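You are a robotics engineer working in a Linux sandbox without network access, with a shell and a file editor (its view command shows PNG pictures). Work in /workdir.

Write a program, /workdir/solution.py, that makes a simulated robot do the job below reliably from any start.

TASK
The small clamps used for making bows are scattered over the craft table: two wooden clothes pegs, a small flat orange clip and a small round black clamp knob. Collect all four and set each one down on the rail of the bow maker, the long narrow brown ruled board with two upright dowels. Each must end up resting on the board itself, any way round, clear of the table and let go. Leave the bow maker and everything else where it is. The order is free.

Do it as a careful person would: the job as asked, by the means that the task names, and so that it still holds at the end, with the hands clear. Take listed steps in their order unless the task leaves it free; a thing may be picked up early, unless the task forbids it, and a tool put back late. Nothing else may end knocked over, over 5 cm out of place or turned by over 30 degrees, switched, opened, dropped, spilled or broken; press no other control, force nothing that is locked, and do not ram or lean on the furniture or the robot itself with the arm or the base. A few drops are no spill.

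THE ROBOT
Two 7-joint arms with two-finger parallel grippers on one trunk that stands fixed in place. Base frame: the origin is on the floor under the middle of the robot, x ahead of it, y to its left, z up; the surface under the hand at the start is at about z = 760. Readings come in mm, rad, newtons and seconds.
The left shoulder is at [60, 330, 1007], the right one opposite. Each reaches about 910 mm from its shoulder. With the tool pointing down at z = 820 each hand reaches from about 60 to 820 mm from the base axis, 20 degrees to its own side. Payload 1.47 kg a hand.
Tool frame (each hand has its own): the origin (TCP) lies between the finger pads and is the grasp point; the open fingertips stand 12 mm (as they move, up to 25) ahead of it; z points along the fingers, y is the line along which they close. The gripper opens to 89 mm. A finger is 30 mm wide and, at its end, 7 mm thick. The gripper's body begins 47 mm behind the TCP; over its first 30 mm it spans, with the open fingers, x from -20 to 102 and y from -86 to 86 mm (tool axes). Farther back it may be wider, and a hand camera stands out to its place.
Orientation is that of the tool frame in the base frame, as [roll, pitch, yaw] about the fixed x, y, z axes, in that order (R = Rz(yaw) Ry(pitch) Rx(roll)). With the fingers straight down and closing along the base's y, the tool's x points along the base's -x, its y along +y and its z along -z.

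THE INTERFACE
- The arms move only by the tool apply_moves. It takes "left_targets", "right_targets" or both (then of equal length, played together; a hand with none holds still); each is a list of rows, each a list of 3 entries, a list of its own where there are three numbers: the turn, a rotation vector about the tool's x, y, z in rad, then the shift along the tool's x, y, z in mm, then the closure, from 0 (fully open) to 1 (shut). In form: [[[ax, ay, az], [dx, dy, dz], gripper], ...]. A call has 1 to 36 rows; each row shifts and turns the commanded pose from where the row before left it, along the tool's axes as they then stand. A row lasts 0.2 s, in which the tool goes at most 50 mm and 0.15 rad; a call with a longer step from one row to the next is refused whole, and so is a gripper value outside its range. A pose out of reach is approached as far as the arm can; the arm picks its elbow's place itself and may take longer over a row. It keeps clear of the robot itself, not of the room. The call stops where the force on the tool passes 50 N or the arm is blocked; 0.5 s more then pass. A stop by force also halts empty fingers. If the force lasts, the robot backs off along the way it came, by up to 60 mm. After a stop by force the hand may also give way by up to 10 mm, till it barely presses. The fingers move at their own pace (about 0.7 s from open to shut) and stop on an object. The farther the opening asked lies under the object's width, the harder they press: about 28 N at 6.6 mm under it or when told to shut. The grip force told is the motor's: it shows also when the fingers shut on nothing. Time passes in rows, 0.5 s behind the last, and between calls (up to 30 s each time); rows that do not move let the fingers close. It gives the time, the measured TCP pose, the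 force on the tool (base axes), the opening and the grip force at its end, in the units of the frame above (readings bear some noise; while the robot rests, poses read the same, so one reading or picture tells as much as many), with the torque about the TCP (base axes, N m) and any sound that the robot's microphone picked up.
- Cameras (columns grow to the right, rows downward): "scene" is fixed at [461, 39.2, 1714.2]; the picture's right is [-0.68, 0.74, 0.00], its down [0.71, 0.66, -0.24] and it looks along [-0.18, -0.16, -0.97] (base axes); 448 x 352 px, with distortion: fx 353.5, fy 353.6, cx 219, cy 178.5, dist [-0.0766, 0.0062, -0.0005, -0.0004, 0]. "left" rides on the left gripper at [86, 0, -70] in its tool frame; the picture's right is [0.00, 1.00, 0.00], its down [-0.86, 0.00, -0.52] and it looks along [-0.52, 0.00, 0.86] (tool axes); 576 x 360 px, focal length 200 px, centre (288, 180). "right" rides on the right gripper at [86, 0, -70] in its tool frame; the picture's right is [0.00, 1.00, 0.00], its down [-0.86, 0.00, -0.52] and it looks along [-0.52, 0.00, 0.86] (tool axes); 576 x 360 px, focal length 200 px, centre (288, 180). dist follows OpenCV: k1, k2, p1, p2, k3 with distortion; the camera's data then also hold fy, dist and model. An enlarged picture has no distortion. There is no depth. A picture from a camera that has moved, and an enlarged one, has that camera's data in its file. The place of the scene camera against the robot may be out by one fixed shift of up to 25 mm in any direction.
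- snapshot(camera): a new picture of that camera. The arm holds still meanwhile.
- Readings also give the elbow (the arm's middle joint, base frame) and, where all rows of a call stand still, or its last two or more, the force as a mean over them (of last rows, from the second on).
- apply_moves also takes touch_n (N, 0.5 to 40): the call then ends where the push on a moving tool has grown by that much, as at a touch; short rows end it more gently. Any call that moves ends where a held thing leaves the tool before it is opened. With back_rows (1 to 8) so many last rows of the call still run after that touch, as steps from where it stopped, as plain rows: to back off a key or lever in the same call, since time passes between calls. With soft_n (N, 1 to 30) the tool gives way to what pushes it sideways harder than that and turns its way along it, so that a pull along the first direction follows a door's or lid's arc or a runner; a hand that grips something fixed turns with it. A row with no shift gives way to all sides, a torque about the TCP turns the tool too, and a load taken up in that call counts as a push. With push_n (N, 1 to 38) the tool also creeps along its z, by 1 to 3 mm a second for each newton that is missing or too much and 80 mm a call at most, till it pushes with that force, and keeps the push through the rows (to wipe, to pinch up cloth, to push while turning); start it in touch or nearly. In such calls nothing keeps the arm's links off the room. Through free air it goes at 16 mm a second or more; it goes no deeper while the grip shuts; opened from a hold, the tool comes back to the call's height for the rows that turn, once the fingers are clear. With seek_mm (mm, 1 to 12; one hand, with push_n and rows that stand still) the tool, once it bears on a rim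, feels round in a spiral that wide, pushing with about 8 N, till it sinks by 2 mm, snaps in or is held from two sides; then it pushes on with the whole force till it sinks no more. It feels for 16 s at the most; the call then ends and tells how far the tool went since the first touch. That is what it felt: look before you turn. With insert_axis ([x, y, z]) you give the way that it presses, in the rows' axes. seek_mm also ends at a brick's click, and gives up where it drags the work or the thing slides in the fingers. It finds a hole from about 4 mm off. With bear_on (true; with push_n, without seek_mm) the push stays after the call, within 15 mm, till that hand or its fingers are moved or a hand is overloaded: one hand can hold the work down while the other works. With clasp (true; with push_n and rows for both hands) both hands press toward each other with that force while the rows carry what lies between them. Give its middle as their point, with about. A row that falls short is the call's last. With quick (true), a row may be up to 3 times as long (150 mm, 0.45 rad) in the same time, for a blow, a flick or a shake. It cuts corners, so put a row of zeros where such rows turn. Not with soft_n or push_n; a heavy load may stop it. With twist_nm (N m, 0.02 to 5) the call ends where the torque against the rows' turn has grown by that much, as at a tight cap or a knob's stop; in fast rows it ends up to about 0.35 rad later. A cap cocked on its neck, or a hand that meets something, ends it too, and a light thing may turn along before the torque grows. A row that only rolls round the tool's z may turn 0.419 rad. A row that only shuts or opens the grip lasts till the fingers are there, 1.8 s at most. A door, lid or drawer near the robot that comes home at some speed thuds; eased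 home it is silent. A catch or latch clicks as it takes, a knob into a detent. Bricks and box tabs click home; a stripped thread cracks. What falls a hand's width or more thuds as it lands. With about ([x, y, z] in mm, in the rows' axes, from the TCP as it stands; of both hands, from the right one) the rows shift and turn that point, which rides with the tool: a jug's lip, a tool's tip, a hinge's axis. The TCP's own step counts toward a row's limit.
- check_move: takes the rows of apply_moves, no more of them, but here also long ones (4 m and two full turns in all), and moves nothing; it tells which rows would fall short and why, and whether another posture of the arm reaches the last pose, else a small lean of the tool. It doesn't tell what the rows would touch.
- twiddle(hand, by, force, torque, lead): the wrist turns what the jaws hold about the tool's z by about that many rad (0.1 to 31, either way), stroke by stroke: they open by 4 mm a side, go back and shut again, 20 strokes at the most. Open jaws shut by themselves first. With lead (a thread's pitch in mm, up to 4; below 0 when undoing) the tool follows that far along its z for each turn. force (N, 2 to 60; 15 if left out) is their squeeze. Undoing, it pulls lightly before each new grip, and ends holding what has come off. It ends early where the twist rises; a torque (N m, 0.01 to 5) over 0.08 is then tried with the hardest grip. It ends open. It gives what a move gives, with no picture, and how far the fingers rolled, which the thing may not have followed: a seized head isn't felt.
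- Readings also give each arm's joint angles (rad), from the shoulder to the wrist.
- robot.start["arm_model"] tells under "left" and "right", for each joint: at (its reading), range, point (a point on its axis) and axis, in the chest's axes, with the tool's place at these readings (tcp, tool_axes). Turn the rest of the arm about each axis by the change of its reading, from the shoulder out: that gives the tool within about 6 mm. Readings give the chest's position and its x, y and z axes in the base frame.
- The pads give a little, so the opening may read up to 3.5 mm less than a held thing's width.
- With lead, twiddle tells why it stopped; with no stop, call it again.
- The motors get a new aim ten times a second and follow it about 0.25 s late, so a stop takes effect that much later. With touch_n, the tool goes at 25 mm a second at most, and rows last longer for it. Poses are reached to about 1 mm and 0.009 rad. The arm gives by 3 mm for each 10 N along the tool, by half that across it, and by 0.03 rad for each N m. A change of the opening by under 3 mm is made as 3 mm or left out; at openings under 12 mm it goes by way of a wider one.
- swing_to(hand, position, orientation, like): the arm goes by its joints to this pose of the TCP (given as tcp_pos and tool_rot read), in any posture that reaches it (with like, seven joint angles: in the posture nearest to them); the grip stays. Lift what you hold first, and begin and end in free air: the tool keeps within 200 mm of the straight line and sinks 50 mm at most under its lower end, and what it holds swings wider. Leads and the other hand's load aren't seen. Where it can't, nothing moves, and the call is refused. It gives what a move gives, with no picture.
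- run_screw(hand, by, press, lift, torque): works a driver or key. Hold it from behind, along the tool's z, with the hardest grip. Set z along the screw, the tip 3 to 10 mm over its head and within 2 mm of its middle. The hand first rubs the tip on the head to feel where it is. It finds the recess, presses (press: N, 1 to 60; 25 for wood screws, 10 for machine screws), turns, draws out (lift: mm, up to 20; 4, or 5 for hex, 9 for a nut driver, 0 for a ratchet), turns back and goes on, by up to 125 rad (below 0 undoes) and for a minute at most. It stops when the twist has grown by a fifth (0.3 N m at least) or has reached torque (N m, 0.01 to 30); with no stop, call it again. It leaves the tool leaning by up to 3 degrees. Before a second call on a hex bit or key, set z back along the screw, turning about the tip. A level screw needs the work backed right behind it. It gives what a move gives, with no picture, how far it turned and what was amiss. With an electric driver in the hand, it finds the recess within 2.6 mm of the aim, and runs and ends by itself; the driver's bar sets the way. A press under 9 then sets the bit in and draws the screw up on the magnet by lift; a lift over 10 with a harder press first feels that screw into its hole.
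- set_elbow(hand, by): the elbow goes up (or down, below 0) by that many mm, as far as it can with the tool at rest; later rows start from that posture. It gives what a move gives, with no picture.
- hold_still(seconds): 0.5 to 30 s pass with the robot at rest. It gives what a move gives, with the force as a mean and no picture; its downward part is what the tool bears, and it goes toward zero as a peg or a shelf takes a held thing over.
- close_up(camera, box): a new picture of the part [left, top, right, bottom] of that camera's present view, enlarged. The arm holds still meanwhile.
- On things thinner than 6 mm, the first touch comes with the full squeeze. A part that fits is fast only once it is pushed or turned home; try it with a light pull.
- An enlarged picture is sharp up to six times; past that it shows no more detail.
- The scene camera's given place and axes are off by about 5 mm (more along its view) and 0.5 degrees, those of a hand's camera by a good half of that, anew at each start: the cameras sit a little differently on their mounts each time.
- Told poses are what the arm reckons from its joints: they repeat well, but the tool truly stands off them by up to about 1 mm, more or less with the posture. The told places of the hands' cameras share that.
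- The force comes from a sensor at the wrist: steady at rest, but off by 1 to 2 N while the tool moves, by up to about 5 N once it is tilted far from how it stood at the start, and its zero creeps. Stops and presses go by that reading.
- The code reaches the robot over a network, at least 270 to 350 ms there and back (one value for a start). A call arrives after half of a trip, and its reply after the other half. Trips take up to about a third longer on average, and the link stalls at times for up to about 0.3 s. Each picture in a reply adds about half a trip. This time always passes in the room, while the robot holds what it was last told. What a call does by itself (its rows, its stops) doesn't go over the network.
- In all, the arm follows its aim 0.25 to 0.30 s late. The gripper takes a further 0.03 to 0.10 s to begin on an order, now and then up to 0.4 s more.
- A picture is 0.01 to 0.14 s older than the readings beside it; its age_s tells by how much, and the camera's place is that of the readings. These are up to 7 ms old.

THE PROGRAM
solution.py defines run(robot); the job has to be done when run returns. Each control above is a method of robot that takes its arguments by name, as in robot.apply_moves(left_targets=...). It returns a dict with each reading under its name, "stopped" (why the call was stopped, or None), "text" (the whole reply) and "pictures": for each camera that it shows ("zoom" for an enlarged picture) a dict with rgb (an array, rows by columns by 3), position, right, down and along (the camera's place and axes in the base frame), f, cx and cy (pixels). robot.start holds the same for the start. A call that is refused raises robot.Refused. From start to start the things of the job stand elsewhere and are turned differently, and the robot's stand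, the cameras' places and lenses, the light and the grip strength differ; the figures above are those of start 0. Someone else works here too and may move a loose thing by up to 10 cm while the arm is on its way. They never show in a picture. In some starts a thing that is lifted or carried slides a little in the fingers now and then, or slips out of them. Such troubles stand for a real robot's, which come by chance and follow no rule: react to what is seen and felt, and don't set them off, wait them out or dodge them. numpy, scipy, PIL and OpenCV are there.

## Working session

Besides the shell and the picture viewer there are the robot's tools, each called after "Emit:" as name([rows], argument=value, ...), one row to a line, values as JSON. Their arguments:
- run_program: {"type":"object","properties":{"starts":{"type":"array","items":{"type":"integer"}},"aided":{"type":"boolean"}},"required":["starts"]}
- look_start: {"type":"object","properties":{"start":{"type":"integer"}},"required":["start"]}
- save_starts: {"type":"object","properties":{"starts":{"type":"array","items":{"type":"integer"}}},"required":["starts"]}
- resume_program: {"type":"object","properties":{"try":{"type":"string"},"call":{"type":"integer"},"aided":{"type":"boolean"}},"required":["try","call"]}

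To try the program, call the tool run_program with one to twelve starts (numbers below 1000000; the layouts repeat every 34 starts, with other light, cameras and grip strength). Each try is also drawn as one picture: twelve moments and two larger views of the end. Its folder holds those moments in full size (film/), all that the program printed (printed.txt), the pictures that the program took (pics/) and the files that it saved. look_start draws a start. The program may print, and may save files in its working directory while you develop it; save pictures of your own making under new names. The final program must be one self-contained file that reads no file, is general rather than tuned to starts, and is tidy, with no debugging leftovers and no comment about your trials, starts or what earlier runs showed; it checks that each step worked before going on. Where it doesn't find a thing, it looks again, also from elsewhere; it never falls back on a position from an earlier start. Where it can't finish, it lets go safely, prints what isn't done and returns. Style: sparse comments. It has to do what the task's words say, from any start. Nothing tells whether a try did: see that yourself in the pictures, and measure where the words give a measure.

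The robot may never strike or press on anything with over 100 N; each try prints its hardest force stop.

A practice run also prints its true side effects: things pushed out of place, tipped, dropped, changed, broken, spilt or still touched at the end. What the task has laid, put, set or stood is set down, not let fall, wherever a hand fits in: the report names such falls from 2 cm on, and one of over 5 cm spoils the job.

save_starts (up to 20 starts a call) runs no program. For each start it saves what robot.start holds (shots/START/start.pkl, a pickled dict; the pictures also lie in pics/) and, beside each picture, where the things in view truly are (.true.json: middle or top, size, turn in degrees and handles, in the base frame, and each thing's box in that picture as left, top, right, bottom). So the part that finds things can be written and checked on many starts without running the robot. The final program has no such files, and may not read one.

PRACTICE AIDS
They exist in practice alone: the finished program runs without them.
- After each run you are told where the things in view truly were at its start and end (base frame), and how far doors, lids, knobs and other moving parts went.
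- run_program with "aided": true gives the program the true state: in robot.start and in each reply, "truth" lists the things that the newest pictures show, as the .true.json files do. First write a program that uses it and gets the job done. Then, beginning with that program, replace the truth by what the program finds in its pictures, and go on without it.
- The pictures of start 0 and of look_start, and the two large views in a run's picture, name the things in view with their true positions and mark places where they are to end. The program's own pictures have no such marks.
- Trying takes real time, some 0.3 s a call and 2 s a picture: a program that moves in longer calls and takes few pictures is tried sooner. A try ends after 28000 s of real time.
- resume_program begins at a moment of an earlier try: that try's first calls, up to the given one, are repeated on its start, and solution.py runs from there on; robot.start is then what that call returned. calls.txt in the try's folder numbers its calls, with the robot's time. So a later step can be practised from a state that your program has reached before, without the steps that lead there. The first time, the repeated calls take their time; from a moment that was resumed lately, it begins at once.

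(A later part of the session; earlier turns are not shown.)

```bash
cd /workdir && cat dev/build.sh && wc -l dev/*.py && cat dev/vision.py
```

```text
cd /workdir
cat dev/vision.py dev/motion.py > dev/sol.py
if [ "$1" = final ]; then cp dev/sol.py solution.py; else cat dev/sol.py dev/debug.py > solution.py; fi
python3 -c "import solution"
   15 dev/common.py
   53 dev/debug.py
   29 dev/lib0.py
  467 dev/motion.py
  806 dev/sol.py
   39 dev/stats.py
   17 dev/t1.py
  339 dev/vision.py
 1765 total
"""Set the two pegs, the orange clip and the black knob down on the bow maker's rail."""
from dataclasses import dataclass

import cv2
import numpy as np
from scipy.spatial.transform import Rotation

TABLE = 760.0
SIZE = {"rail": (400, 66, 16), "peg": (72, 13, 10), "clip": (40, 12, 10), "knob": (24, 24, 10)}
WANTED = {"peg": 2, "clip": 1, "knob": 1}
RAIL_TOP = SIZE["rail"][2]
DOWELS = np.array([[22.5, 10.0], [35.5, -5.5]])
DOWEL_RADIUS, DOWEL_TOP = 5.0, 128.0
AREA = (170.0, 690.0, -640.0, 640.0)
CONTRAST = {"rail": 0.35, "peg": 0.14, "clip": 0.2, "knob": 0.3}

FULL_GAP = 88.8
TIP = 25.0


# ---------------------------------------------------------------- geometry

def wrap(angle, period=2 * np.pi):
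    return (angle + period / 2) % period - period / 2


def to_base(pose, points):
    """Points given in the frame of a pose (x, y, angle), or of each of many poses."""
    pose, points = np.asarray(pose, float)[..., None, :], np.asarray(points, float)
    c, s = np.cos(pose[..., 2]), np.sin(pose[..., 2])
    return np.stack([pose[..., 0] + c * points[:, 0] - s * points[:, 1],
                     pose[..., 1] + s * points[:, 0] + c * points[:, 1]], -1)


def to_local(pose, points):
    pose = np.asarray(pose, float)[..., None, :]
    c, s = np.cos(pose[..., 2]), np.sin(pose[..., 2])
    dx, dy = points[..., 0] - pose[..., 0], points[..., 1] - pose[..., 1]
    return np.stack([c * dx + s * dy, c * dy - s * dx], -1)


def lattice(*axes):
    return np.stack(np.meshgrid(*axes, indexing="ij"), -1).reshape(-1, len(axes))


def with_height(points, height):
    return np.concatenate([points, np.broadcast_to(height, points.shape[:-1])[..., None]], -1)


def circle(radius, count=16):
    angle = (np.arange(count) + 0.5) * 2 * np.pi / count
    return radius * np.column_stack([np.cos(angle), np.sin(angle)])


def footprint(kind, grow=0.0):
    length, width, _ = SIZE[kind]
    if kind == "knob":
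        return np.vstack([circle(width / 2 + grow), [[0, 0]]])
    return lattice(*[np.linspace(-s / 2 - grow, s / 2 + grow, int(s / 6) + 1) for s in (length, width)])


def rail_margin(rail, points):
    """How far inside the rail's edges the points lie."""
    return (np.array(SIZE["rail"][:2]) / 2 - np.abs(to_local(rail, points))).min(-1)


@dataclass(eq=False)
class Thing:
    kind: str
    pose: np.ndarray
    level: float = 0.0
    score: float = 0.0

    @property
    def top(self):
        return self.level + (20 if self.kind == "knob" else SIZE[self.kind][2])

    def outline(self, grow=0.0):
        return to_base(self.pose, footprint(self.kind, grow))

    def solid(self, grow=0.0):
        outline = self.outline(grow)
        return np.vstack([with_height(outline, self.level), with_height(outline, self.top)])

    def distance(self, pose):
        return float(np.hypot(*(self.pose[:2] - pose[:2])))


def dowel_solids(rail, grow=0.0):
    rings = [foot + circle(DOWEL_RADIUS + grow, 8) for foot in to_base(rail, DOWELS)]
    return [np.vstack([with_height(r, RAIL_TOP), with_height(r, DOWEL_TOP + grow)]) for r in rings]


def link_span(gap):
    return 53.5 + 0.4 * gap


# ---------------------------------------------------------------- vision

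def blur(image, sigma):
    return cv2.GaussianBlur(image, (0, 0), sigma)


class View:
    """A hand camera's picture in log colours relative to the table. Heights count from the table."""

    def __init__(self, picture, tcp, axes, gap, held=None):
        self.eye = np.asarray(picture["position"], float) - [0, 0, TABLE]
        lens = np.array([[picture["f"], 0, picture["cx"]], [0, picture["f"], picture["cy"]], [0, 0, 1]])
        self.matrix = lens @ np.array([picture["right"], picture["down"], picture["along"]])
        log = np.log(blur(picture["rgb"].astype(np.float32), 0.6) + 4)
        self.shape = log.shape[:2]
        self.hidden = self.cover(self.hand_solids(tcp - [0, 0, TABLE], axes, gap, held))
        colour = np.dstack([log[..., 0] - log[..., 1], log[..., 1] - log[..., 2], log.mean(2)])
        self.red, self.yellow, self.light = cv2.split(colour - self.table_colour(colour))
        dark = (self.light < -1.1).astype(np.uint8)
        self.void = cv2.morphologyEx(dark, cv2.MORPH_OPEN, np.ones((3, 3), np.uint8)) > 0
        tinted = np.hypot(blur(self.red, 1), blur(self.yellow, 1)) > 0.075
        self.foreign = (tinted & ~self.void) | (blur(self.light, 1) > 0.55)

    @staticmethod
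    def hand_solids(tcp, axes, gap, held):
        tip = TIP - 13 * (gap / FULL_GAP) ** 3
        boxes = [((-28, 28), (-56, 56), (-70, -44))]
        for side in (-1, 1):
            inner = side * (gap / 2 - 4)
            boxes.append(((-19, 19), (inner, side * (gap / 2 + 17)), (-30, tip + 3)))
            boxes.append(((-19, 19), (inner, side * link_span(gap)), (-60, tip - 42)))
        if held:
            reach = SIZE[held][0] / 2 + 14
            boxes.append(((-reach, reach), (-gap / 2 - 5, gap / 2 + 5), (0, tip + 6)))
        return [tcp + lattice(*box) @ axes.T for box in boxes]

    def table_colour(self, colour):
        """The commonest hue in the work area, followed as the light changes over the picture."""
        rays = with_height(lattice(*map(np.arange, self.shape))[:, ::-1], 1.0) @ np.linalg.inv(self.matrix).T
        hits = self.eye[:2] - rays[:, :2] * (self.eye[2] / np.minimum(rays[:, 2:], -1e-3))
        usable = ((hits > AREA[::2]) & (hits < AREA[1::2])).all(1).reshape(self.shape) & ~self.hidden
        usable &= colour[..., 2] > np.percentile(colour[..., 2][~self.hidden], 90) - 1.1
        hue = blur(colour[..., :2], 1.5)
        counts, reds, yellows = np.histogram2d(*hue[usable].T, bins=100, range=[[-0.5, 0.5]] * 2)
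        i, j = np.unravel_index(blur(counts, 1.5).argmax(), counts.shape)
        mode = np.array([reds[i], yellows[j]]) + 0.005
        table = usable & (np.linalg.norm(hue - mode, axis=2) < 0.05)
        overall = np.median(colour[table], 0) if table.any() else np.append(mode, np.median(colour[..., 2]))
        weight = table.astype(np.float32)[..., None]
        local = (blur(colour * weight, 22) + 0.02 * overall) / (blur(weight, 22)[..., None] + 0.02)
        return local.astype(np.float32)

    def project(self, points):
        image = (points - self.eye).astype(np.float32) @ self.matrix.T.astype(np.float32)
        return np.where(image[..., 2:] > 5, image[..., :2] / np.maximum(image[..., 2:], 5), -1e4)

    def cover(self, solids):
        mask = np.zeros(self.shape, np.uint8)
        for solid in solids:
            pixels = self.project(solid)
            pixels = np.clip(pixels[pixels[:, 0] > -1e4], -5e3, 5e3)
            if len(pixels) > 2:
                cv2.fillConvexPoly(mask, cv2.convexHull(np.round(pixels).astype(np.int32)), 1)
        return mask > 0

    def sample(self, image, points, height):
        """The image at a 2-d array of points; NaN where they are out of sight."""
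        pixels = self.project(with_height(points, height)).astype(np.float32)
        parts = [cv2.remap(image, pixels[i:i + 30000], None, cv2.INTER_LINEAR, borderValue=np.nan)
                 for i in range(0, len(pixels), 30000)]
        return np.vstack(parts)

    def feature(self, kind, rail=None):
        """An image that is high on things of this kind."""
        warmth = self.red + self.yellow
        if kind == "rail":
            image = np.clip((warmth - 0.05) / 0.12, 0, 1) * ((self.light > -1.1) | (warmth > 0.35))
        elif kind == "peg":
            image = self.yellow + 0.2 * np.maximum(self.light, -0.7) - np.maximum(self.red - 0.35, 0)
        elif kind == "clip":
            image = np.minimum(self.red, 1.5 * self.yellow)
        else:
            image = -np.maximum(self.light, -1.3) - 1.5 * np.clip(warmth, 0, 0.6)
        hidden = self.hidden if rail is None else self.hidden | self.cover(dowel_solids(rail, 4))
        return np.where(hidden, np.nan, image).astype(np.float32)


def template(kind):
    """Sample points within the shape, and in four strips round it."""
    length, width, _ = SIZE[kind]
    if kind == "knob":
        strips = [np.vstack([circle(r, 24)[6 * k:6 * k + 6] for r in (14, 17, 20)]) for k in range(4)]
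        return [np.vstack([circle(10.5, 16), circle(7.5, 10), circle(3.5, 5)])] + strips
    x, y = length / 2, width / 2
    if kind == "rail":
        along = np.linspace(2 - x, x - 2, 17)
        across, out = np.array([-31, -27, -14, 0, 14, 27, 31]), np.array([2, 6, 14])
        inner = np.vstack([lattice(along, across), lattice([6 - x, x - 6], across)])
    else:
        along = np.linspace(1.5 - x, x - 1.5, length // 5)
        across, out = np.linspace(1.5 - y, y - 1.5, 4), np.array([2, 4.5, 7])
        inner = lattice(along, across)
    return ([inner] + [lattice(along, side * (y + out)) for side in (-1, 1)]
            + [lattice(side * (x + out), across) for side in (-1, 1)])


def contrast(layers, kind, poses, level=0.0):
    """How far the shape stands out from its surroundings at each pose, over (view, image) pairs."""
    parts = template(kind)
    points = to_base(poses, np.vstack(parts))
    level = np.broadcast_to(level, len(poses))[:, None]
    values = np.stack([np.minimum(view.sample(image, points, level),
                                  view.sample(image, points, level + SIZE[kind][2]))
                       for view, image in layers])
    seen = np.isfinite(values)
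    groups = np.cumsum([0] + [len(p) for p in parts[:-1]])
    counts = np.add.reduceat(seen.sum(0), groups, axis=1)
    means = np.add.reduceat(np.where(seen, values, 0).sum(0), groups, axis=1) / np.maximum(counts, 1)
    share = np.add.reduceat(seen.any(0).astype(float), groups, axis=1) / [len(p) for p in parts]
    known = share[:, 1:] > 0.15
    around = (means[:, 1:] * known).sum(1) / np.maximum(known.sum(1), 1)
    worst = np.where(known, means[:, 1:], -np.inf).max(1).clip(around)
    enough = (share[:, 0] > (0.25 if kind == "rail" else 0.6)) & (known.sum(1) >= 3)
    return np.where(enough, means[:, 0] - 0.6 * around - 0.4 * worst, -1.0)


def refine(layers, kind, pose, level=0.0, step=4.0):
    turns = [0] if kind == "knob" else np.arange(-2, 3) * 2 / SIZE[kind][0]
    moves = lattice(np.arange(-2, 3), np.arange(-2, 3), turns)
    moves = moves[np.argsort(np.abs(moves).sum(1))]
    for size in step * np.array([1, 1, 0.5, 0.25, 0.12]):
        poses = pose + size * moves
        scores = contrast(layers, kind, poses, level)
        pose = poses[scores.argmax()]
    return pose, float(scores.max())


def dowel_evidence(views, rail):
    points = np.repeat(to_base(rail, DOWELS)[None], 12, 0)
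    heights = np.linspace(RAIL_TOP + 10, DOWEL_TOP - 5, 12)[:, None]
    values = np.array([v.sample(v.feature("peg"), points, heights) for v in views])
    return np.nan_to_num(values, nan=0.15).clip(0, 0.45).mean()


def find_rail(views):
    """The rail's pose, its angle pointing to the half that bears the dowels; None if not seen."""
    layers = [(view, view.feature("rail")) for view in views]
    centres = lattice(np.arange(AREA[0] + 30, AREA[1], 16.0), np.arange(-450.0, 451, 20))
    cover = np.array([view.sample(image, centres[:, None], RAIL_TOP)[:, 0] for view, image in layers])
    centres = centres[(cover > 0.4).any(0)]
    if not len(centres):
        return None
    poses = np.vstack([with_height(centres, angle) for angle in np.radians(np.arange(0, 180, 5))])
    scores = np.concatenate([contrast(layers, "rail", part) for part in np.array_split(poses, 18)])
    pose, score = max((refine(layers, "rail", poses[i], step=5) for i in np.argsort(-scores)[:4]),
                      key=lambda fit: fit[1])
    if score < CONTRAST["rail"]:
        return None
    return max(pose, pose + [0, 0, np.pi], key=lambda p: dowel_evidence(views, p))


def clutter_map(view, rail, things=()):
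    """1 where the picture shows neither the table nor a known thing, NaN where it cannot tell."""
    known = [Thing("rail", rail).solid(6)] + dowel_solids(rail, 7) + [thing.solid(6) for thing in things]
    return np.where(view.hidden | view.cover(known), np.nan, view.foreign).astype(np.float32)


def crowding(view, thing, rail):
    """The share of the thing's surroundings that is not free table or rail."""
    points = thing.pose[:2] + lattice(*[np.arange(-54.0, 55, 6)] * 2)[None]
    busy = clutter_map(view, rail, [thing]) + (1.0 if thing.kind == "knob" else 0.3) * view.void
    values = view.sample(busy.astype(np.float32), points, thing.level + 5)
    return min(1.0, 1.5 * max(0.0, np.nan_to_num(values).mean() - 0.12))


def colour_fits(view, thing):
    points = to_base(thing.pose, template(thing.kind)[0])[None]
    red, yellow, light = (np.nanmedian(view.sample(image, points, thing.level + 8))
                          for image in (view.red, view.yellow, view.light))
    if thing.kind == "peg":
        return 0.03 < red < 0.4 and yellow > max(0.18, red) and light > -0.8
    if thing.kind == "clip":
        return red > 0.35 and yellow > 0.4 * red
    return abs(red) < 0.17 and abs(yellow) < 0.22


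def find_things(view, kind, rail, near=None, radius=150.0):
    """Things of a kind on the table or the rail, best first."""
    x0, x1, y0, y1 = AREA if near is None else (near[0] - radius, near[0] + radius,
                                                near[1] - radius, near[1] + radius)
    xs, ys = np.arange(x0, x1, 3.0), np.arange(y0, y1, 3.0)
    cells = lattice(xs, ys).reshape(len(xs), len(ys), 2)
    image = view.feature(kind, rail)
    layers = [(view, image)]
    lifted = view.eye[:2] + (cells - view.eye[:2]) * (1 - RAIL_TOP / (view.eye[2] - 5))
    busy = np.nan_to_num(view.sample(clutter_map(view, rail) + view.void, cells, 5)).clip(0, 1)
    uncluttered = cv2.blur(busy, (25, 25)) < 0.55
    found = []
    for level, allowed in ((0, rail_margin(rail, lifted) <= 0), (RAIL_TOP, rail_margin(rail, cells) > 0)):
        plane = blur(np.nan_to_num(view.sample(image, cells, level + 5)), 1.3)
        bump = cv2.morphologyEx(plane, cv2.MORPH_TOPHAT, np.ones((13, 13), np.uint8))
        seeds = cells[allowed & uncluttered & (bump > 0.6 * CONTRAST[kind]) & (bump > 0.8 * cv2.dilate(bump, np.ones((5, 5))))]
        if not len(seeds):
            continue
        angles = [0.0] if kind == "knob" else np.radians(np.arange(0, 180, 12))
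        poses = np.vstack([with_height(seeds, angle) for angle in angles])
        scores = np.concatenate([contrast(layers, kind, with_height(seeds, angle), level) for angle in angles])
        for _ in range(12):
            if scores.max() < 0.6 * CONTRAST[kind]:
                break
            pose, score = refine(layers, kind, poses[scores.argmax()], level, step=2)
            scores[np.hypot(*(poses[:, :2] - poses[scores.argmax(), :2]).T) < 22] = -1
            thing = Thing(kind, pose, level, score)
            thing.score *= 1 - crowding(view, thing, rail)
            if thing.score > CONTRAST[kind] and colour_fits(view, thing):
                found.append(thing)
    return distinct(found)


def distinct(things):
    """The best sighting of each thing."""
    kept = []
    for thing in sorted(things, key=lambda t: -t.score):
        reach = np.array(SIZE[thing.kind][:2]) / 2 + 12
        if not any(k.kind == thing.kind and (np.abs(to_local(k.pose, thing.pose[None])) < reach).all()
                   for k in kept):
            kept.append(thing)
    return kept


def clutter_points(fresh, views, rail, things, centre, radius):
    """Other things round a place as (x, y, greatest height that the pictures allow)."""
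    cells = (np.asarray(centre[:2]) + lattice(*[np.arange(-radius, radius, 6.0)] * 2))[:, None]
    maps = {view: clutter_map(view, rail, things) for view in [*fresh, *views]}
    base = np.array([view.sample(maps[view], cells, 4)[:, 0] for view in fresh])
    cells = cells[(base > 0.6).any(0) & ~(base < 0.3).any(0)]
    if not len(cells):
        return np.zeros((0, 3))
    heights = np.arange(20.0, 101, 8)
    columns = np.repeat(cells, len(heights), 1)
    free = np.array([view.sample(image, columns, heights) < 0.3 for view, image in maps.items()]).any(0)
    return with_height(cells[:, 0], 20 + 8 * np.cumprod(~free[:, 1:], 1).sum(1))
```

```bash
cd /workdir && cat dev/motion.py
```

```text
# ---------------------------------------------------------------- planning

def hand_parts(gap, held=None):
    """Boxes (back, front, half width, height over the fingertips) in the frame of the heading."""
    parts = [(-16, 16, gap / 2 + 7, 0), (-10, 10, gap / 2 + 13, 9), (-16, 16, gap / 2 + 22, 42),
             (-8, 8, link_span(gap), 57), (-32, 32, 53, 70), (-105, 0, 15, 90)]
    if held:
        length, width, _ = SIZE[held.kind]
        parts.append((held.pose[0] - length / 2, held.pose[0] + length / 2, width / 2, 0))
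    return parts


def clearance(poses, height, parts, obstacles):
    """The hand's least sideways distance from the obstacles, at each pose."""
    least = np.full(len(poses), 60.0)
    for back, front, half, bottom in parts:
        tall = obstacles[obstacles[:, 2] > height + bottom - 5]
        if len(tall):
            local = to_local(poses.astype(np.float32), tall[:, :2])
            dx = np.abs(local[..., 0] - (back + front) / 2) - (front - back) / 2
            dy = np.abs(local[..., 1]) - half
            outside = np.hypot(np.maximum(dx, 0), np.maximum(dy, 0))
            least = np.minimum(least, (outside + np.minimum(np.maximum(dx, dy), 0)).min(1))
    return least


def shortfall(room, wanted):
    return np.maximum(wanted - room, 0) ** 2 / 25


def obstacle_points(rail, things, level):
    points = [solid[solid[:, 2] > RAIL_TOP] for solid in dowel_solids(rail)]
    points += [with_height(thing.outline(), thing.top) for thing in things]
    if level < RAIL_TOP:
        points.append(with_height(Thing("rail", rail).outline(), RAIL_TOP))
    return np.vstack(points)


@dataclass
class Plan:
    pose: np.ndarray
    gap: float
    cost: float


# ---------------------------------------------------------------- arms

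class Setback(Exception):
    """A step did not work; look again and go on."""


def tool_axes(heading):
    """Fingers straight down, the hand camera facing along the heading."""
    return Rotation.from_euler("xyz", [np.pi, 0, np.pi + heading]).as_matrix()


class Arm:
    """One hand, kept upright. Its pose is (x, y, heading); heights are those of the fingertips."""

    def __init__(self, robot, name, readings):
        self.robot, self.name, self.readings = robot, name, readings
        self.side = 1 if name == "left" else -1
        model = robot.start["arm_model"][name]
        self.shoulder = np.array(model["point"][0][:2])
        self.wrist_sense = np.sign(model["axis"][6][2])
        self.closure = 0.0
        self.held = None

    @property
    def tcp(self):
        return np.array(self.readings[self.name + "_tcp_pos"], float)

    @property
    def axes(self):
        return Rotation.from_euler("xyz", self.readings[self.name + "_tool_rot"]).as_matrix()

    @property
    def gap(self):
        return self.readings[self.name + "_finger_gap"]

    @property
    def height(self):
        return self.tcp[2] - TIP - TABLE

    @property
    def pose(self):
        return np.append(self.tcp[:2], np.arctan2(-self.axes[1, 0], -self.axes[0, 0]))

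    def look(self):
        picture = self.robot.snapshot(camera=self.name)["pictures"][self.name]
        return View(picture, self.tcp, self.axes, self.gap, self.held and self.held.kind)

    def unwind(self, poses):
        """The poses with headings that suit the wrist's range, and the effort of getting there."""
        poses = np.array(poses, float)
        now = self.pose
        bearing, bearing_now = (np.arctan2(*(p[..., :2] - self.shoulder).T[::-1]) for p in (poses, now))
        turns = wrap(poses[:, 2] - now[2])[:, None] + 2 * np.pi * np.array([-1, 0, 1])
        wrist = (self.readings[self.name + "_joint angles"][6]
                 + self.wrist_sense * (turns - 0.35 * (bearing - bearing_now)[:, None]))
        efforts = 0.35 * np.abs(turns) + 6 * np.maximum(np.abs(wrist) - 2.65, 0) ** 2
        poses[:, 2] = now[2] + turns[np.arange(len(poses)), efforts.argmin(1)]
        return poses, efforts.min(1) + self.stretch(poses)

    def stretch(self, poses):
        reach = np.linalg.norm(poses[..., :2] - self.shoulder, axis=-1)
        return reach / 300 + (np.maximum(reach - 620, 0) / 30) ** 2

    def rows(self, poses, heights):
        position, axes, rows = self.tcp, self.axes, []
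        for pose, height in zip(poses, heights):
            target, target_axes = np.append(pose[:2], TABLE + TIP + height), tool_axes(pose[2])
            turn = Rotation.from_matrix(axes.T @ target_axes).as_rotvec()
            rows.append([turn.tolist(), (axes.T @ (target - position)).tolist(), self.closure])
            position, axes = target, target_axes
        return rows

    def continuous(self, pose, origin):
        """The pose, its heading counted on from the present reading instead of the origin's."""
        return np.append(pose[:2], self.pose[2] + wrap(origin[2] - self.pose[2]) + pose[2] - origin[2])

    def reaches(self, pose, heights):
        count = int(abs(pose[2] - self.pose[2]) / 1.5) + 1
        poses = [*np.linspace(self.pose, pose, count + 1)[1:]] + [pose] * len(heights)
        rows = self.rows(poses, [max(self.height, heights[0])] * count + list(heights))
        return "fall short" not in self.robot.check_move(**{self.name + "_targets": rows})["text"]

    def send(self, rows, **options):
        reply = self.robot.apply_moves(**{self.name + "_targets": rows}, **options)
        self.readings.update(reply)
        return reply["stopped"]

    def move(self, pose=None, height=None, gap=None):
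        """Go in a straight line, turning by the difference of the headings as they are given."""
        pose = self.pose if pose is None else pose
        start, end = np.append(self.pose, self.height), np.append(pose, self.height if height is None else height)
        if gap is not None:
            self.closure = float(1 - gap / FULL_GAP)
        step = 28 if self.held else 44
        count = int(max(np.linalg.norm((end - start)[[0, 1, 3]]) / step, abs(end[2] - start[2]) / 0.13)) + 1
        path = np.linspace(start, end, count + 1)[1:]
        for part in np.array_split(path, -(-count // 36)):
            stopped = self.send(self.rows(part[:, :3], part[:, 3]))
            self.check_hold()
            if stopped:
                raise Setback(f"the {self.name} hand was {stopped}")
        if np.linalg.norm(self.tcp[:2] - end[:2]) > 8 or abs(self.height - end[3]) > 8:
            raise Setback(f"the {self.name} hand fell short")

    def rise(self, height):
        if self.height < height - 4:
            self.move(height=height)

    def grip(self, gap):
        self.closure = float(1 - gap / FULL_GAP)
        self.send([[[0, 0, 0], [0, 0, 0], self.closure]])

    def check_hold(self):
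        if self.held and self.gap < 4:
            kind, self.held = self.held.kind, None
            raise Setback(f"the {kind} slipped out")

    def feel_down(self, pose, level, back_off=0.0):
        """Lower the hand till it touches; gives the height of the touch over the level."""
        fast = np.linspace(self.height, level + 6, int(max(self.height - level - 6, 0) / 5) + 2)[1:]
        heights = np.concatenate([fast[-26:], level + np.arange(4.5, -7, -1.5)])
        rows = self.rows([pose] * len(heights), heights)
        rows.append([[0, 0, 0], [0, 0, -back_off], self.closure])
        self.send(rows, touch_n=3, back_rows=1)
        return self.height - back_off - level


# ---------------------------------------------------------------- the job

TRAVEL, HOVER, CARRY = 155.0, 45.0, 56.0
SURVEY, PARK = (340.0, 220.0, 320.0), (330.0, 400.0, 315.0)
SLOT = {"peg": 110.0, "clip": 174.0, "knob": 174.0}
ROUNDS = 14


class Job:
    def __init__(self, robot):
        readings = dict(robot.start)
        self.arms = [Arm(robot, name, readings) for name in ("left", "right")]
        self.rail = None
        self.things = []
        self.views = []
        self.mirages = []

    def station(self, arm, place):
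        x, y, height = place
        if np.linalg.norm(arm.tcp - [x, arm.side * y, TABLE + TIP + height]) > 10:
            arm.rise(TRAVEL)
            arm.move(arm.unwind([[x, arm.side * y, 0.0]])[0][0], height, FULL_GAP)

    def make_room(self, arm):
        self.station(self.arms[arm is self.arms[0]], PARK)

    def look_from(self, x, y, height):
        arm = self.arms[int(y < 0)]
        self.make_room(arm)
        arm.rise(TRAVEL)
        arm.move(arm.unwind([[x, y, 0.0]])[0][0], height, FULL_GAP)
        return arm.look()

    def sightings(self, views):
        """The likeliest things of each kind, no more than the task names."""
        things = []
        for kind, count in WANTED.items():
            found = distinct([t for view in views for t in find_things(view, kind, self.rail)])
            things += [t for t in found if not any(m.kind == kind and t.distance(m.pose) < 20
                                                   for m in self.mirages)][:count]
        return things

    def survey(self, inspect):
        """Find the rail and the four things, from further places for as long as any is missing."""
        for arm in sorted(self.arms, key=lambda arm: arm.side * arm.tcp[1]):
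            self.station(arm, SURVEY)
        self.views = [arm.look() for arm in self.arms]
        places = [(360, 0, 250), (330, 380, 220), (330, -380, 220), (520, -330, 220), (520, 0, 220), (520, 330, 220)]
        while True:
            self.rail = find_rail(self.views)
            if self.rail is not None:
                if inspect:
                    inspect = False
                    for x, y in to_base(self.rail, [[-125, 0], [125, 0]]):
                        self.views.append(self.look_from(x, y, TRAVEL + 10))
                    continue
                self.things = self.sightings(self.views)
                if len(self.things) == sum(WANTED.values()):
                    return
            if not places:
                break
            self.views.append(self.look_from(*places.pop(0)))
        self.mirages = []
        if self.rail is None:
            raise Setback("the bow maker is not to be seen")

    def track_rail(self, view):
        """Follow the rail in a fresh view, and find it anew if it has been moved."""
        layers = [(view, view.feature("rail"))]
        before = contrast(layers, "rail", self.rail[None])[0]
        if before <= -1:
            return
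        pose, score = refine(layers, "rail", self.rail, step=2)
        if score > CONTRAST["rail"] and np.hypot(*(pose - self.rail)[:2]) < 14:
            return pose
        idle = max(self.arms, key=lambda arm: arm.height).look()
        pose = find_rail([view, idle])
        if pose is None:
            raise Setback("the bow maker is not where it was")
        self.rail, self.views = pose, [view, idle]
        return pose

    def is_placed(self, thing):
        return thing.level > 0 and rail_margin(self.rail, thing.outline()).min() > -3

    def others(self, thing):
        return [t for t in self.things if t is not thing]

    def choose(self, arm, poses, gaps, costs, heights):
        """The cheapest of the poses that the arm can reach."""
        poses, efforts = arm.unwind(poses)
        costs = costs + efforts
        for _ in range(8):
            best = costs.argmin()
            if arm.reaches(poses[best], heights):
                return Plan(poses[best], gaps[best], costs[best])
            costs[(np.abs(poses - poses[best]) < [40, 40, 0.15]).all(1)] += 1e3
        raise Setback(f"the {arm.name} hand cannot reach there")

    def plan_grasp(self, arm, thing, fresh):
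        length, width, _ = SIZE[thing.kind]
        if thing.kind == "knob":
            options = lattice([0], np.radians(np.arange(0, 360, 10)), [18, 12])
            costs = 0.8 * (1 - np.cos(options[:, 1]))
        else:
            turns = np.radians([half + skew for half in (0, 180) for skew in (0, -10, 10, -20, 20, -30, 30)])
            options = lattice(np.linspace(-0.26, 0.26, 7) * length, turns, [17, 11])
            skew = np.abs(wrap(options[:, 1], np.pi))
            costs = (options[:, 0] / (0.17 * length)) ** 2 + 5 * skew + 8 * skew ** 2
            options[:, 2] += 22 * np.sin(skew)
        gaps = width + options[:, 2]
        costs += np.tile([0, 1.5], len(costs) // 2)
        poses = with_height(to_base(thing.pose, options[:, :2] * [1, 0]), thing.pose[2] + options[:, 1])
        known = obstacle_points(self.rail, self.others(thing), thing.level)
        clutter = clutter_points(fresh, self.views, self.rail, self.things, thing.pose, 140)
        for gap in np.unique(gaps):
            rows = gaps == gap
            costs[rows] += shortfall(clearance(poses[rows], thing.level, hand_parts(gap), known), 13)
            costs[rows] += 0.5 * shortfall(clearance(poses[rows], thing.level, hand_parts(gap), clutter), 13)
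        return self.choose(arm, poses, gaps, costs, [arm.height, thing.level])

    def slots(self, thing, held):
        """Hand poses for setting the held thing down on the rail, with their costs."""
        along = np.arange(-186.0, 187, 6)
        options = lattice(along[np.abs(along) > 25], [-14, -7, 0, 7, 14], np.radians(np.arange(0, 360, 10)))
        centres = with_height(to_base(self.rail, options[:, :2]), self.rail[2] + options[:, 2])
        margins = rail_margin(self.rail, to_base(centres, footprint(held.kind)).reshape(-1, 2))
        margins = margins.reshape(len(centres), -1).min(1)
        options, centres, margins = (a[margins > 3] for a in (options, centres, margins))
        poses = with_height(to_base(centres, [-held.pose[:2]])[:, 0], centres[:, 2])
        parts = hand_parts(SIZE[held.kind][1] + 12, held)
        known = obstacle_points(self.rail, self.others(thing), RAIL_TOP)
        clutter = clutter_points(self.views, [], self.rail, self.things, self.rail, 300)
        clutter = clutter[(clutter[:, 2] > 50) & (rail_margin(self.rail, clutter) > -100)]
        costs = (np.abs(np.abs(options[:, 0]) - SLOT[held.kind]) / 15 + np.abs(options[:, 1]) / 7
                 + shortfall(margins, 13) + 0.8 * (1 - np.cos(poses[:, 2]))
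                 + shortfall(clearance(poses, RAIL_TOP, parts, known), 18)
                 + 0.5 * shortfall(clearance(poses, RAIL_TOP, parts, clutter), 13))
        return poses, costs + np.linalg.norm(poses[:, :2] - thing.pose[:2], axis=1) / 250

    def best_arm(self, thing):
        poses, costs = self.slots(thing, Thing(thing.kind, np.zeros(3)))
        return min(self.arms, key=lambda arm: (costs + arm.stretch(poses)).min() + 2 * arm.stretch(thing.pose))

    def sight(self, view, thing, radius):
        """Bring the thing's pose up to date; gives how far it was off, None if it is not there."""
        found = [t for t in find_things(view, thing.kind, self.rail, thing.pose, radius)
                 if not any(o.kind == t.kind and t.distance(o.pose) < 15 for o in self.others(thing))]
        if not found:
            return None
        best = max(found, key=lambda t: t.score * (1 - t.distance(thing.pose) / 400))
        turned = 0 if thing.kind == "knob" else abs(wrap(best.pose[2] - thing.pose[2], np.pi))
        offset = best.distance(thing.pose) + 30 * turned
        thing.pose, thing.level, thing.score = best.pose, best.level, best.score
        return offset

    def line_up(self, arm, thing):
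        """Hover low over the thing, having seen from there that it lies as planned for."""
        fresh = self.views
        for _ in range(5):
            arm.rise(TRAVEL)
            plan = self.plan_grasp(arm, thing, fresh)
            arm.move(plan.pose, TRAVEL, plan.gap)
            fresh = [arm.look()]
            self.track_rail(fresh[0])
            offset = self.sight(fresh[0], thing, 160)
            if offset is None:
                self.mirages.append(thing)
                raise Setback(f"the {thing.kind} is not where it seemed to be")
            plan = self.plan_grasp(arm, thing, fresh)
            if np.hypot(*(plan.pose - arm.pose)[:2]) > 40:
                continue
            arm.move(plan.pose, TRAVEL, plan.gap)
            arm.move(height=thing.level + HOVER)
            before = thing.pose
            offset = self.sight(arm.look(), thing, 130)
            if offset is not None and offset < 14:
                turn = 0 if thing.kind == "knob" else wrap(thing.pose[2] - before[2], np.pi)
                return plan.pose + np.append(thing.pose[:2] - before[:2], turn)
        raise Setback(f"could not line up with the {thing.kind}")

    def pick(self, arm, thing):
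        pose = self.line_up(arm, thing)
        pose[2] = arm.pose[2] + wrap(pose[2] - arm.pose[2])
        arm.move(pose, thing.level + 26)
        if arm.feel_down(pose, thing.level, back_off=1.2) > 4:
            raise Setback(f"the fingers met something over the {thing.kind}")
        opening = arm.gap
        arm.grip(0)
        if not 5 < arm.gap < opening - 3:
            arm.grip(opening)
            raise Setback(f"missed the {thing.kind}")
        along = to_local(pose, thing.pose[None])[0, 0]
        arm.held = Thing(thing.kind, np.array([along, 0.0, 0.0]))
        arm.move(height=CARRY)

    def carry(self, arm, thing, goal):
        """Keep low, going round the dowels; over them only if there is no other way."""
        start = arm.pose
        obstacles = np.vstack([obstacle_points(self.rail, self.others(thing), RAIL_TOP),
                               clutter_points(self.views, [], self.rail, self.things, (start + goal) / 2, 420)])
        obstacles = obstacles[obstacles[:, 2] > CARRY]
        parts = hand_parts(arm.gap, arm.held)
        wanted = min(15, clearance(np.array([start, goal]), CARRY, parts, obstacles).min() - 2)
        normal = np.array([-np.sin(self.rail[2]), np.cos(self.rail[2]), 0])
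        normal *= -np.sign(normal[0])

        def in_front(pose, distance):
            return pose + normal * max(0, distance - (pose - self.rail) @ normal)

        routes = [[goal]] + [[in_front(goal, d), goal] for d in (60, 110)]
        routes += [[in_front(start, d), in_front(goal, d), goal] for d in (110, 150)]
        for route in routes:
            path = np.vstack([np.linspace(a, b, 50) for a, b in zip([start] + route, route)])
            if clearance(path, CARRY, parts, obstacles).min() >= wanted:
                break
        else:
            route = [goal]
            arm.rise(TRAVEL)
        for origin, pose in zip([start] + route, route):
            arm.move(arm.continuous(pose, origin))
        if arm.height > CARRY + 10:
            arm.move(height=CARRY)

    def release(self, arm):
        arm.held = None
        arm.grip(arm.gap + 14)
        arm.move(height=arm.height + 25)
        arm.rise(TRAVEL)

    def place(self, arm, thing):
        for _ in range(4):
            poses, costs = self.slots(thing, arm.held)
            plan = self.choose(arm, poses, np.zeros(len(poses)), costs, [CARRY, RAIL_TOP])
            self.carry(arm, thing, plan.pose)
            planned_for = self.rail
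            seen = self.track_rail(arm.look())
            if self.rail is planned_for:
                break
        else:
            raise Setback("the bow maker keeps moving")
        pose = arm.pose
        pose[:2] = plan.pose[:2] if seen is None else to_base(seen, to_local(self.rail, plan.pose[None]))[0]
        arm.move(pose, RAIL_TOP + 26)
        touch = arm.feel_down(pose, RAIL_TOP)
        arm.check_hold()
        if not -4 < touch < 14:
            raise Setback(f"the {thing.kind} did not come to rest on the rail")
        thing.pose = np.append(to_base(pose, [arm.held.pose[:2]])[0], pose[2])
        thing.level = RAIL_TOP
        self.release(arm)
        if self.sight(arm.look(), thing, 70) is None or not self.is_placed(thing):
            raise Setback(f"the {thing.kind} is not seen on the rail")

    def put_back(self, arm, thing):
        arm.rise(CARRY)
        goal = arm.unwind([thing.pose])[0][0]
        self.carry(arm, thing, goal)
        arm.feel_down(goal, thing.level)
        self.release(arm)

    def transfer(self, thing):
        arm = self.best_arm(thing)
        self.make_room(arm)
        try:
            self.pick(arm, thing)
            self.place(arm, thing)
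        finally:
            if arm.held:
                self.put_back(arm, thing)

    def undone(self):
        placed = [t.kind for t in self.things if self.is_placed(t)]
        return [kind for kind, count in WANTED.items() for _ in range(count - placed.count(kind))]

    def work(self, refused):
        for attempt in range(ROUNDS):
            try:
                self.survey(inspect=attempt > 0)
                if not self.undone():
                    return
                loose = [t for t in self.things if not self.is_placed(t)]
                for thing in sorted(loose, key=lambda t: -abs(t.pose[1] - self.rail[1])):
                    self.transfer(thing)
            except (Setback, refused) as trouble:
                print("Looking again:", trouble)


def run(robot):
    job = Job(robot)
    job.work(robot.Refused)
    undone = job.undone()
    print("Not on the rail: " + ", ".join(undone) if undone else "All four clamps lie on the rail.")
```

```bash
cd /workdir && cat dev/debug.py dev/common.py dev/t1.py; ls runs; ls runs/006_start42 runs/006_start42/pics | head -50
```

```text
import pickle as _pk, traceback as _tb, builtins as _b
_f_ = None
def print(*a, **k):
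    _b.print(*a, file=_f_, flush=True)
    if not (str(a[0]).startswith(' ') or a[0] == 'SURVEY'): _b.print(*a)
_run = run
class _Spy:
    def __init__(s, r):
        s._r = r; s.start = r.start; s.Refused = r.Refused; s.log = []; s.n = 0; s.truth = None; s.t = 0
    def __getattr__(s, k):
        f = getattr(s._r, k)
        def g(**a):
            r = f(**a); s.n += 1
            if 'truth' in r: s.truth = r['truth']
            if k == 'apply_moves':
                h = 'left' if 'left_targets' in a else 'right'; s.t = r['clock']
                print(f"  #{s.n} {s.t} {h} n={len(a[h+'_targets'])} {r[h+'_tcp_pos']} yaw={np.degrees(wrap(r[h+'_tool_rot'][2]-np.pi)):.0f} q7={r[h+'_joint angles'][6]} gap={r[h+'_finger_gap']} F={r[h+'_wrist_force']} el={np.round(r[h+'_elbow'])}", (r['stopped'] or '')[:110], r.get('sound', ''))
            if k == 'check_move' and 'fall short' in r['text']: print('  check:', r['text'][:200])
            return r
        return g
_spy = None
_look = Arm.look
def _lk(self):
    import sys
    p = self.robot.snapshot(camera=self.name)['pictures'][self.name]
    a = (p, self.tcp, self.axes, self.gap, self.held and self.held.kind)
    who = sys._getframe(1).f_code.co_name
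    _spy.log.append(dict(args=a, truth=_spy.truth, who=who, n=_spy.n, rail=_job[0].rail, t=_spy.t))
    print(f'  #{_spy.n} look {len(_spy.log)-1} {who}')
    return View(*a)
Arm.look = _lk
_job = []
def _f(t): return f"{t.kind}{np.round(t.pose[:2]).astype(int).tolist()}/{np.degrees(t.pose[2]):.0f} L{t.level:.0f} s{t.score:.2f}"
def _wrap(name, after):
    f = getattr(Job, name)
    def g(self, *a, **k):
        _job[:] = [self]
        r = f(self, *a, **k); after(self, a, r); return r
    setattr(Job, name, g)
_wrap('survey', lambda s, a, r: print('SURVEY', len(s.views), np.round(s.rail, 2), [_f(t) for t in s.things]))
_wrap('sight', lambda s, a, r: print(' sight', _f(a[1]), r))
_wrap('track_rail', lambda s, a, r: print(' rail', None if r is None else np.round(r - s.rail, 3)))
_wrap('choose', lambda s, a, r: print(' plan', a[0].name, np.round(r.pose[:2]), round(np.degrees(r.pose[2])), round(r.gap), 'cost', round(r.cost, 1), 'uv', np.round(to_local(s.rail, r.pose[None])[0])))
def run(robot):
    global _spy, _f_
    _f_ = open('trace.txt', 'w')
    _spy = _Spy(robot)
    try: _run(_spy)
    finally:
        _pk.dump(_spy.log, open('log.pkl', 'wb'))
        _f_.close()
import pickle, json, numpy as np, cv2
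def load(s):
    d=pickle.load(open(f'/workdir/shots/{s}/start.pkl','rb'))
    th={}
    for c in ('left','right','scene'):
        for t in json.load(open(f'/workdir/shots/{s}/pics/000_{c}.true.json'))['things']:
            th[(t['name'],tuple(t['centre']))]=t
    return d,list(th.values())
def proj(p,W):
    W=np.asarray(W,float)-p['position']; d=W@p['along']
    return p['cx']+p['f']*(W@p['right'])/d, p['cy']+p['f']*(W@p['down'])/d
def rect(p,z,x0=170,x1=720,y0=-600,y1=600,res=2.,img=None):
    X,Y=np.meshgrid(np.arange(x0,x1,res),np.arange(y0,y1,res),indexing='ij')
    u,v=proj(p,np.stack([X,Y,X*0+z],-1))
    return cv2.remap(p['rgb'] if img is None else img,u.astype('f4'),v.astype('f4'),cv2.INTER_LINEAR)
import sys,time; sys.path.insert(0,'dev')
from common import *
from sol import *
NM={'clothes peg':'peg','ribbon weight':'clip','clamp knob':'knob'}
def mk(d,c): return View(d['pictures'][c],np.array(d[c+'_tcp_pos']),Rotation.from_euler('xyz',d[c+'_tool_rot']).as_matrix(),d[c+'_finger_gap'])
for s in map(int,sys.argv[1:]):
    d,th=load(s); t0=time.time()
    V=[mk(d,c) for c in('left','right')]
    r=find_rail(V); o=f"{s}"
    for k in WANTED:
        F=distinct([t for v in V for t in find_things(v,k,r)])
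        T=[t for t in th if NM.get(t['name'])==k]
        for t in T:
            m=[f for f in F if f.distance(np.array(t['centre']))<15]; F=[f for f in F if f not in m]
            o+=f" {k[0]}"+''.join(f"{f.score:.2f}" for f in m)+('' if m else 'MISS')
        for f in F[:1]: o+=f" F{len(F)}{np.round(f.pose[:2]).astype(int).tolist()}{f.score:.2f}"
    print(o,flush=True)
003_start0
004_start0
005_start0
006_start35
006_start36
006_start38
006_start39
006_start41
006_start42
runs/006_start42:
calls.txt
film
film.png
log.pkl
pics
printed.txt
solution.py
trace.txt

runs/006_start42/pics:
000_left.json
000_left.png
000_right.json
000_right.png
000_scene.json
000_scene.png
003_left.json
003_left.png
004_right.json
004_right.png
012_left.json
012_left.png
018_left.json
018_left.png
019_right.json
019_right.png
023_right.json
023_right.png
025_right.json
025_right.png
036_left.json
036_left.png
042_left.json
042_left.png
043_right.json
043_right.png
047_right.json
047_right.png
049_right.json
049_right.png
055_left.json
055_left.png
060_left.json
060_left.png
065_left.json
065_left.png
077_left.json
077_left.png
078_right.json
```

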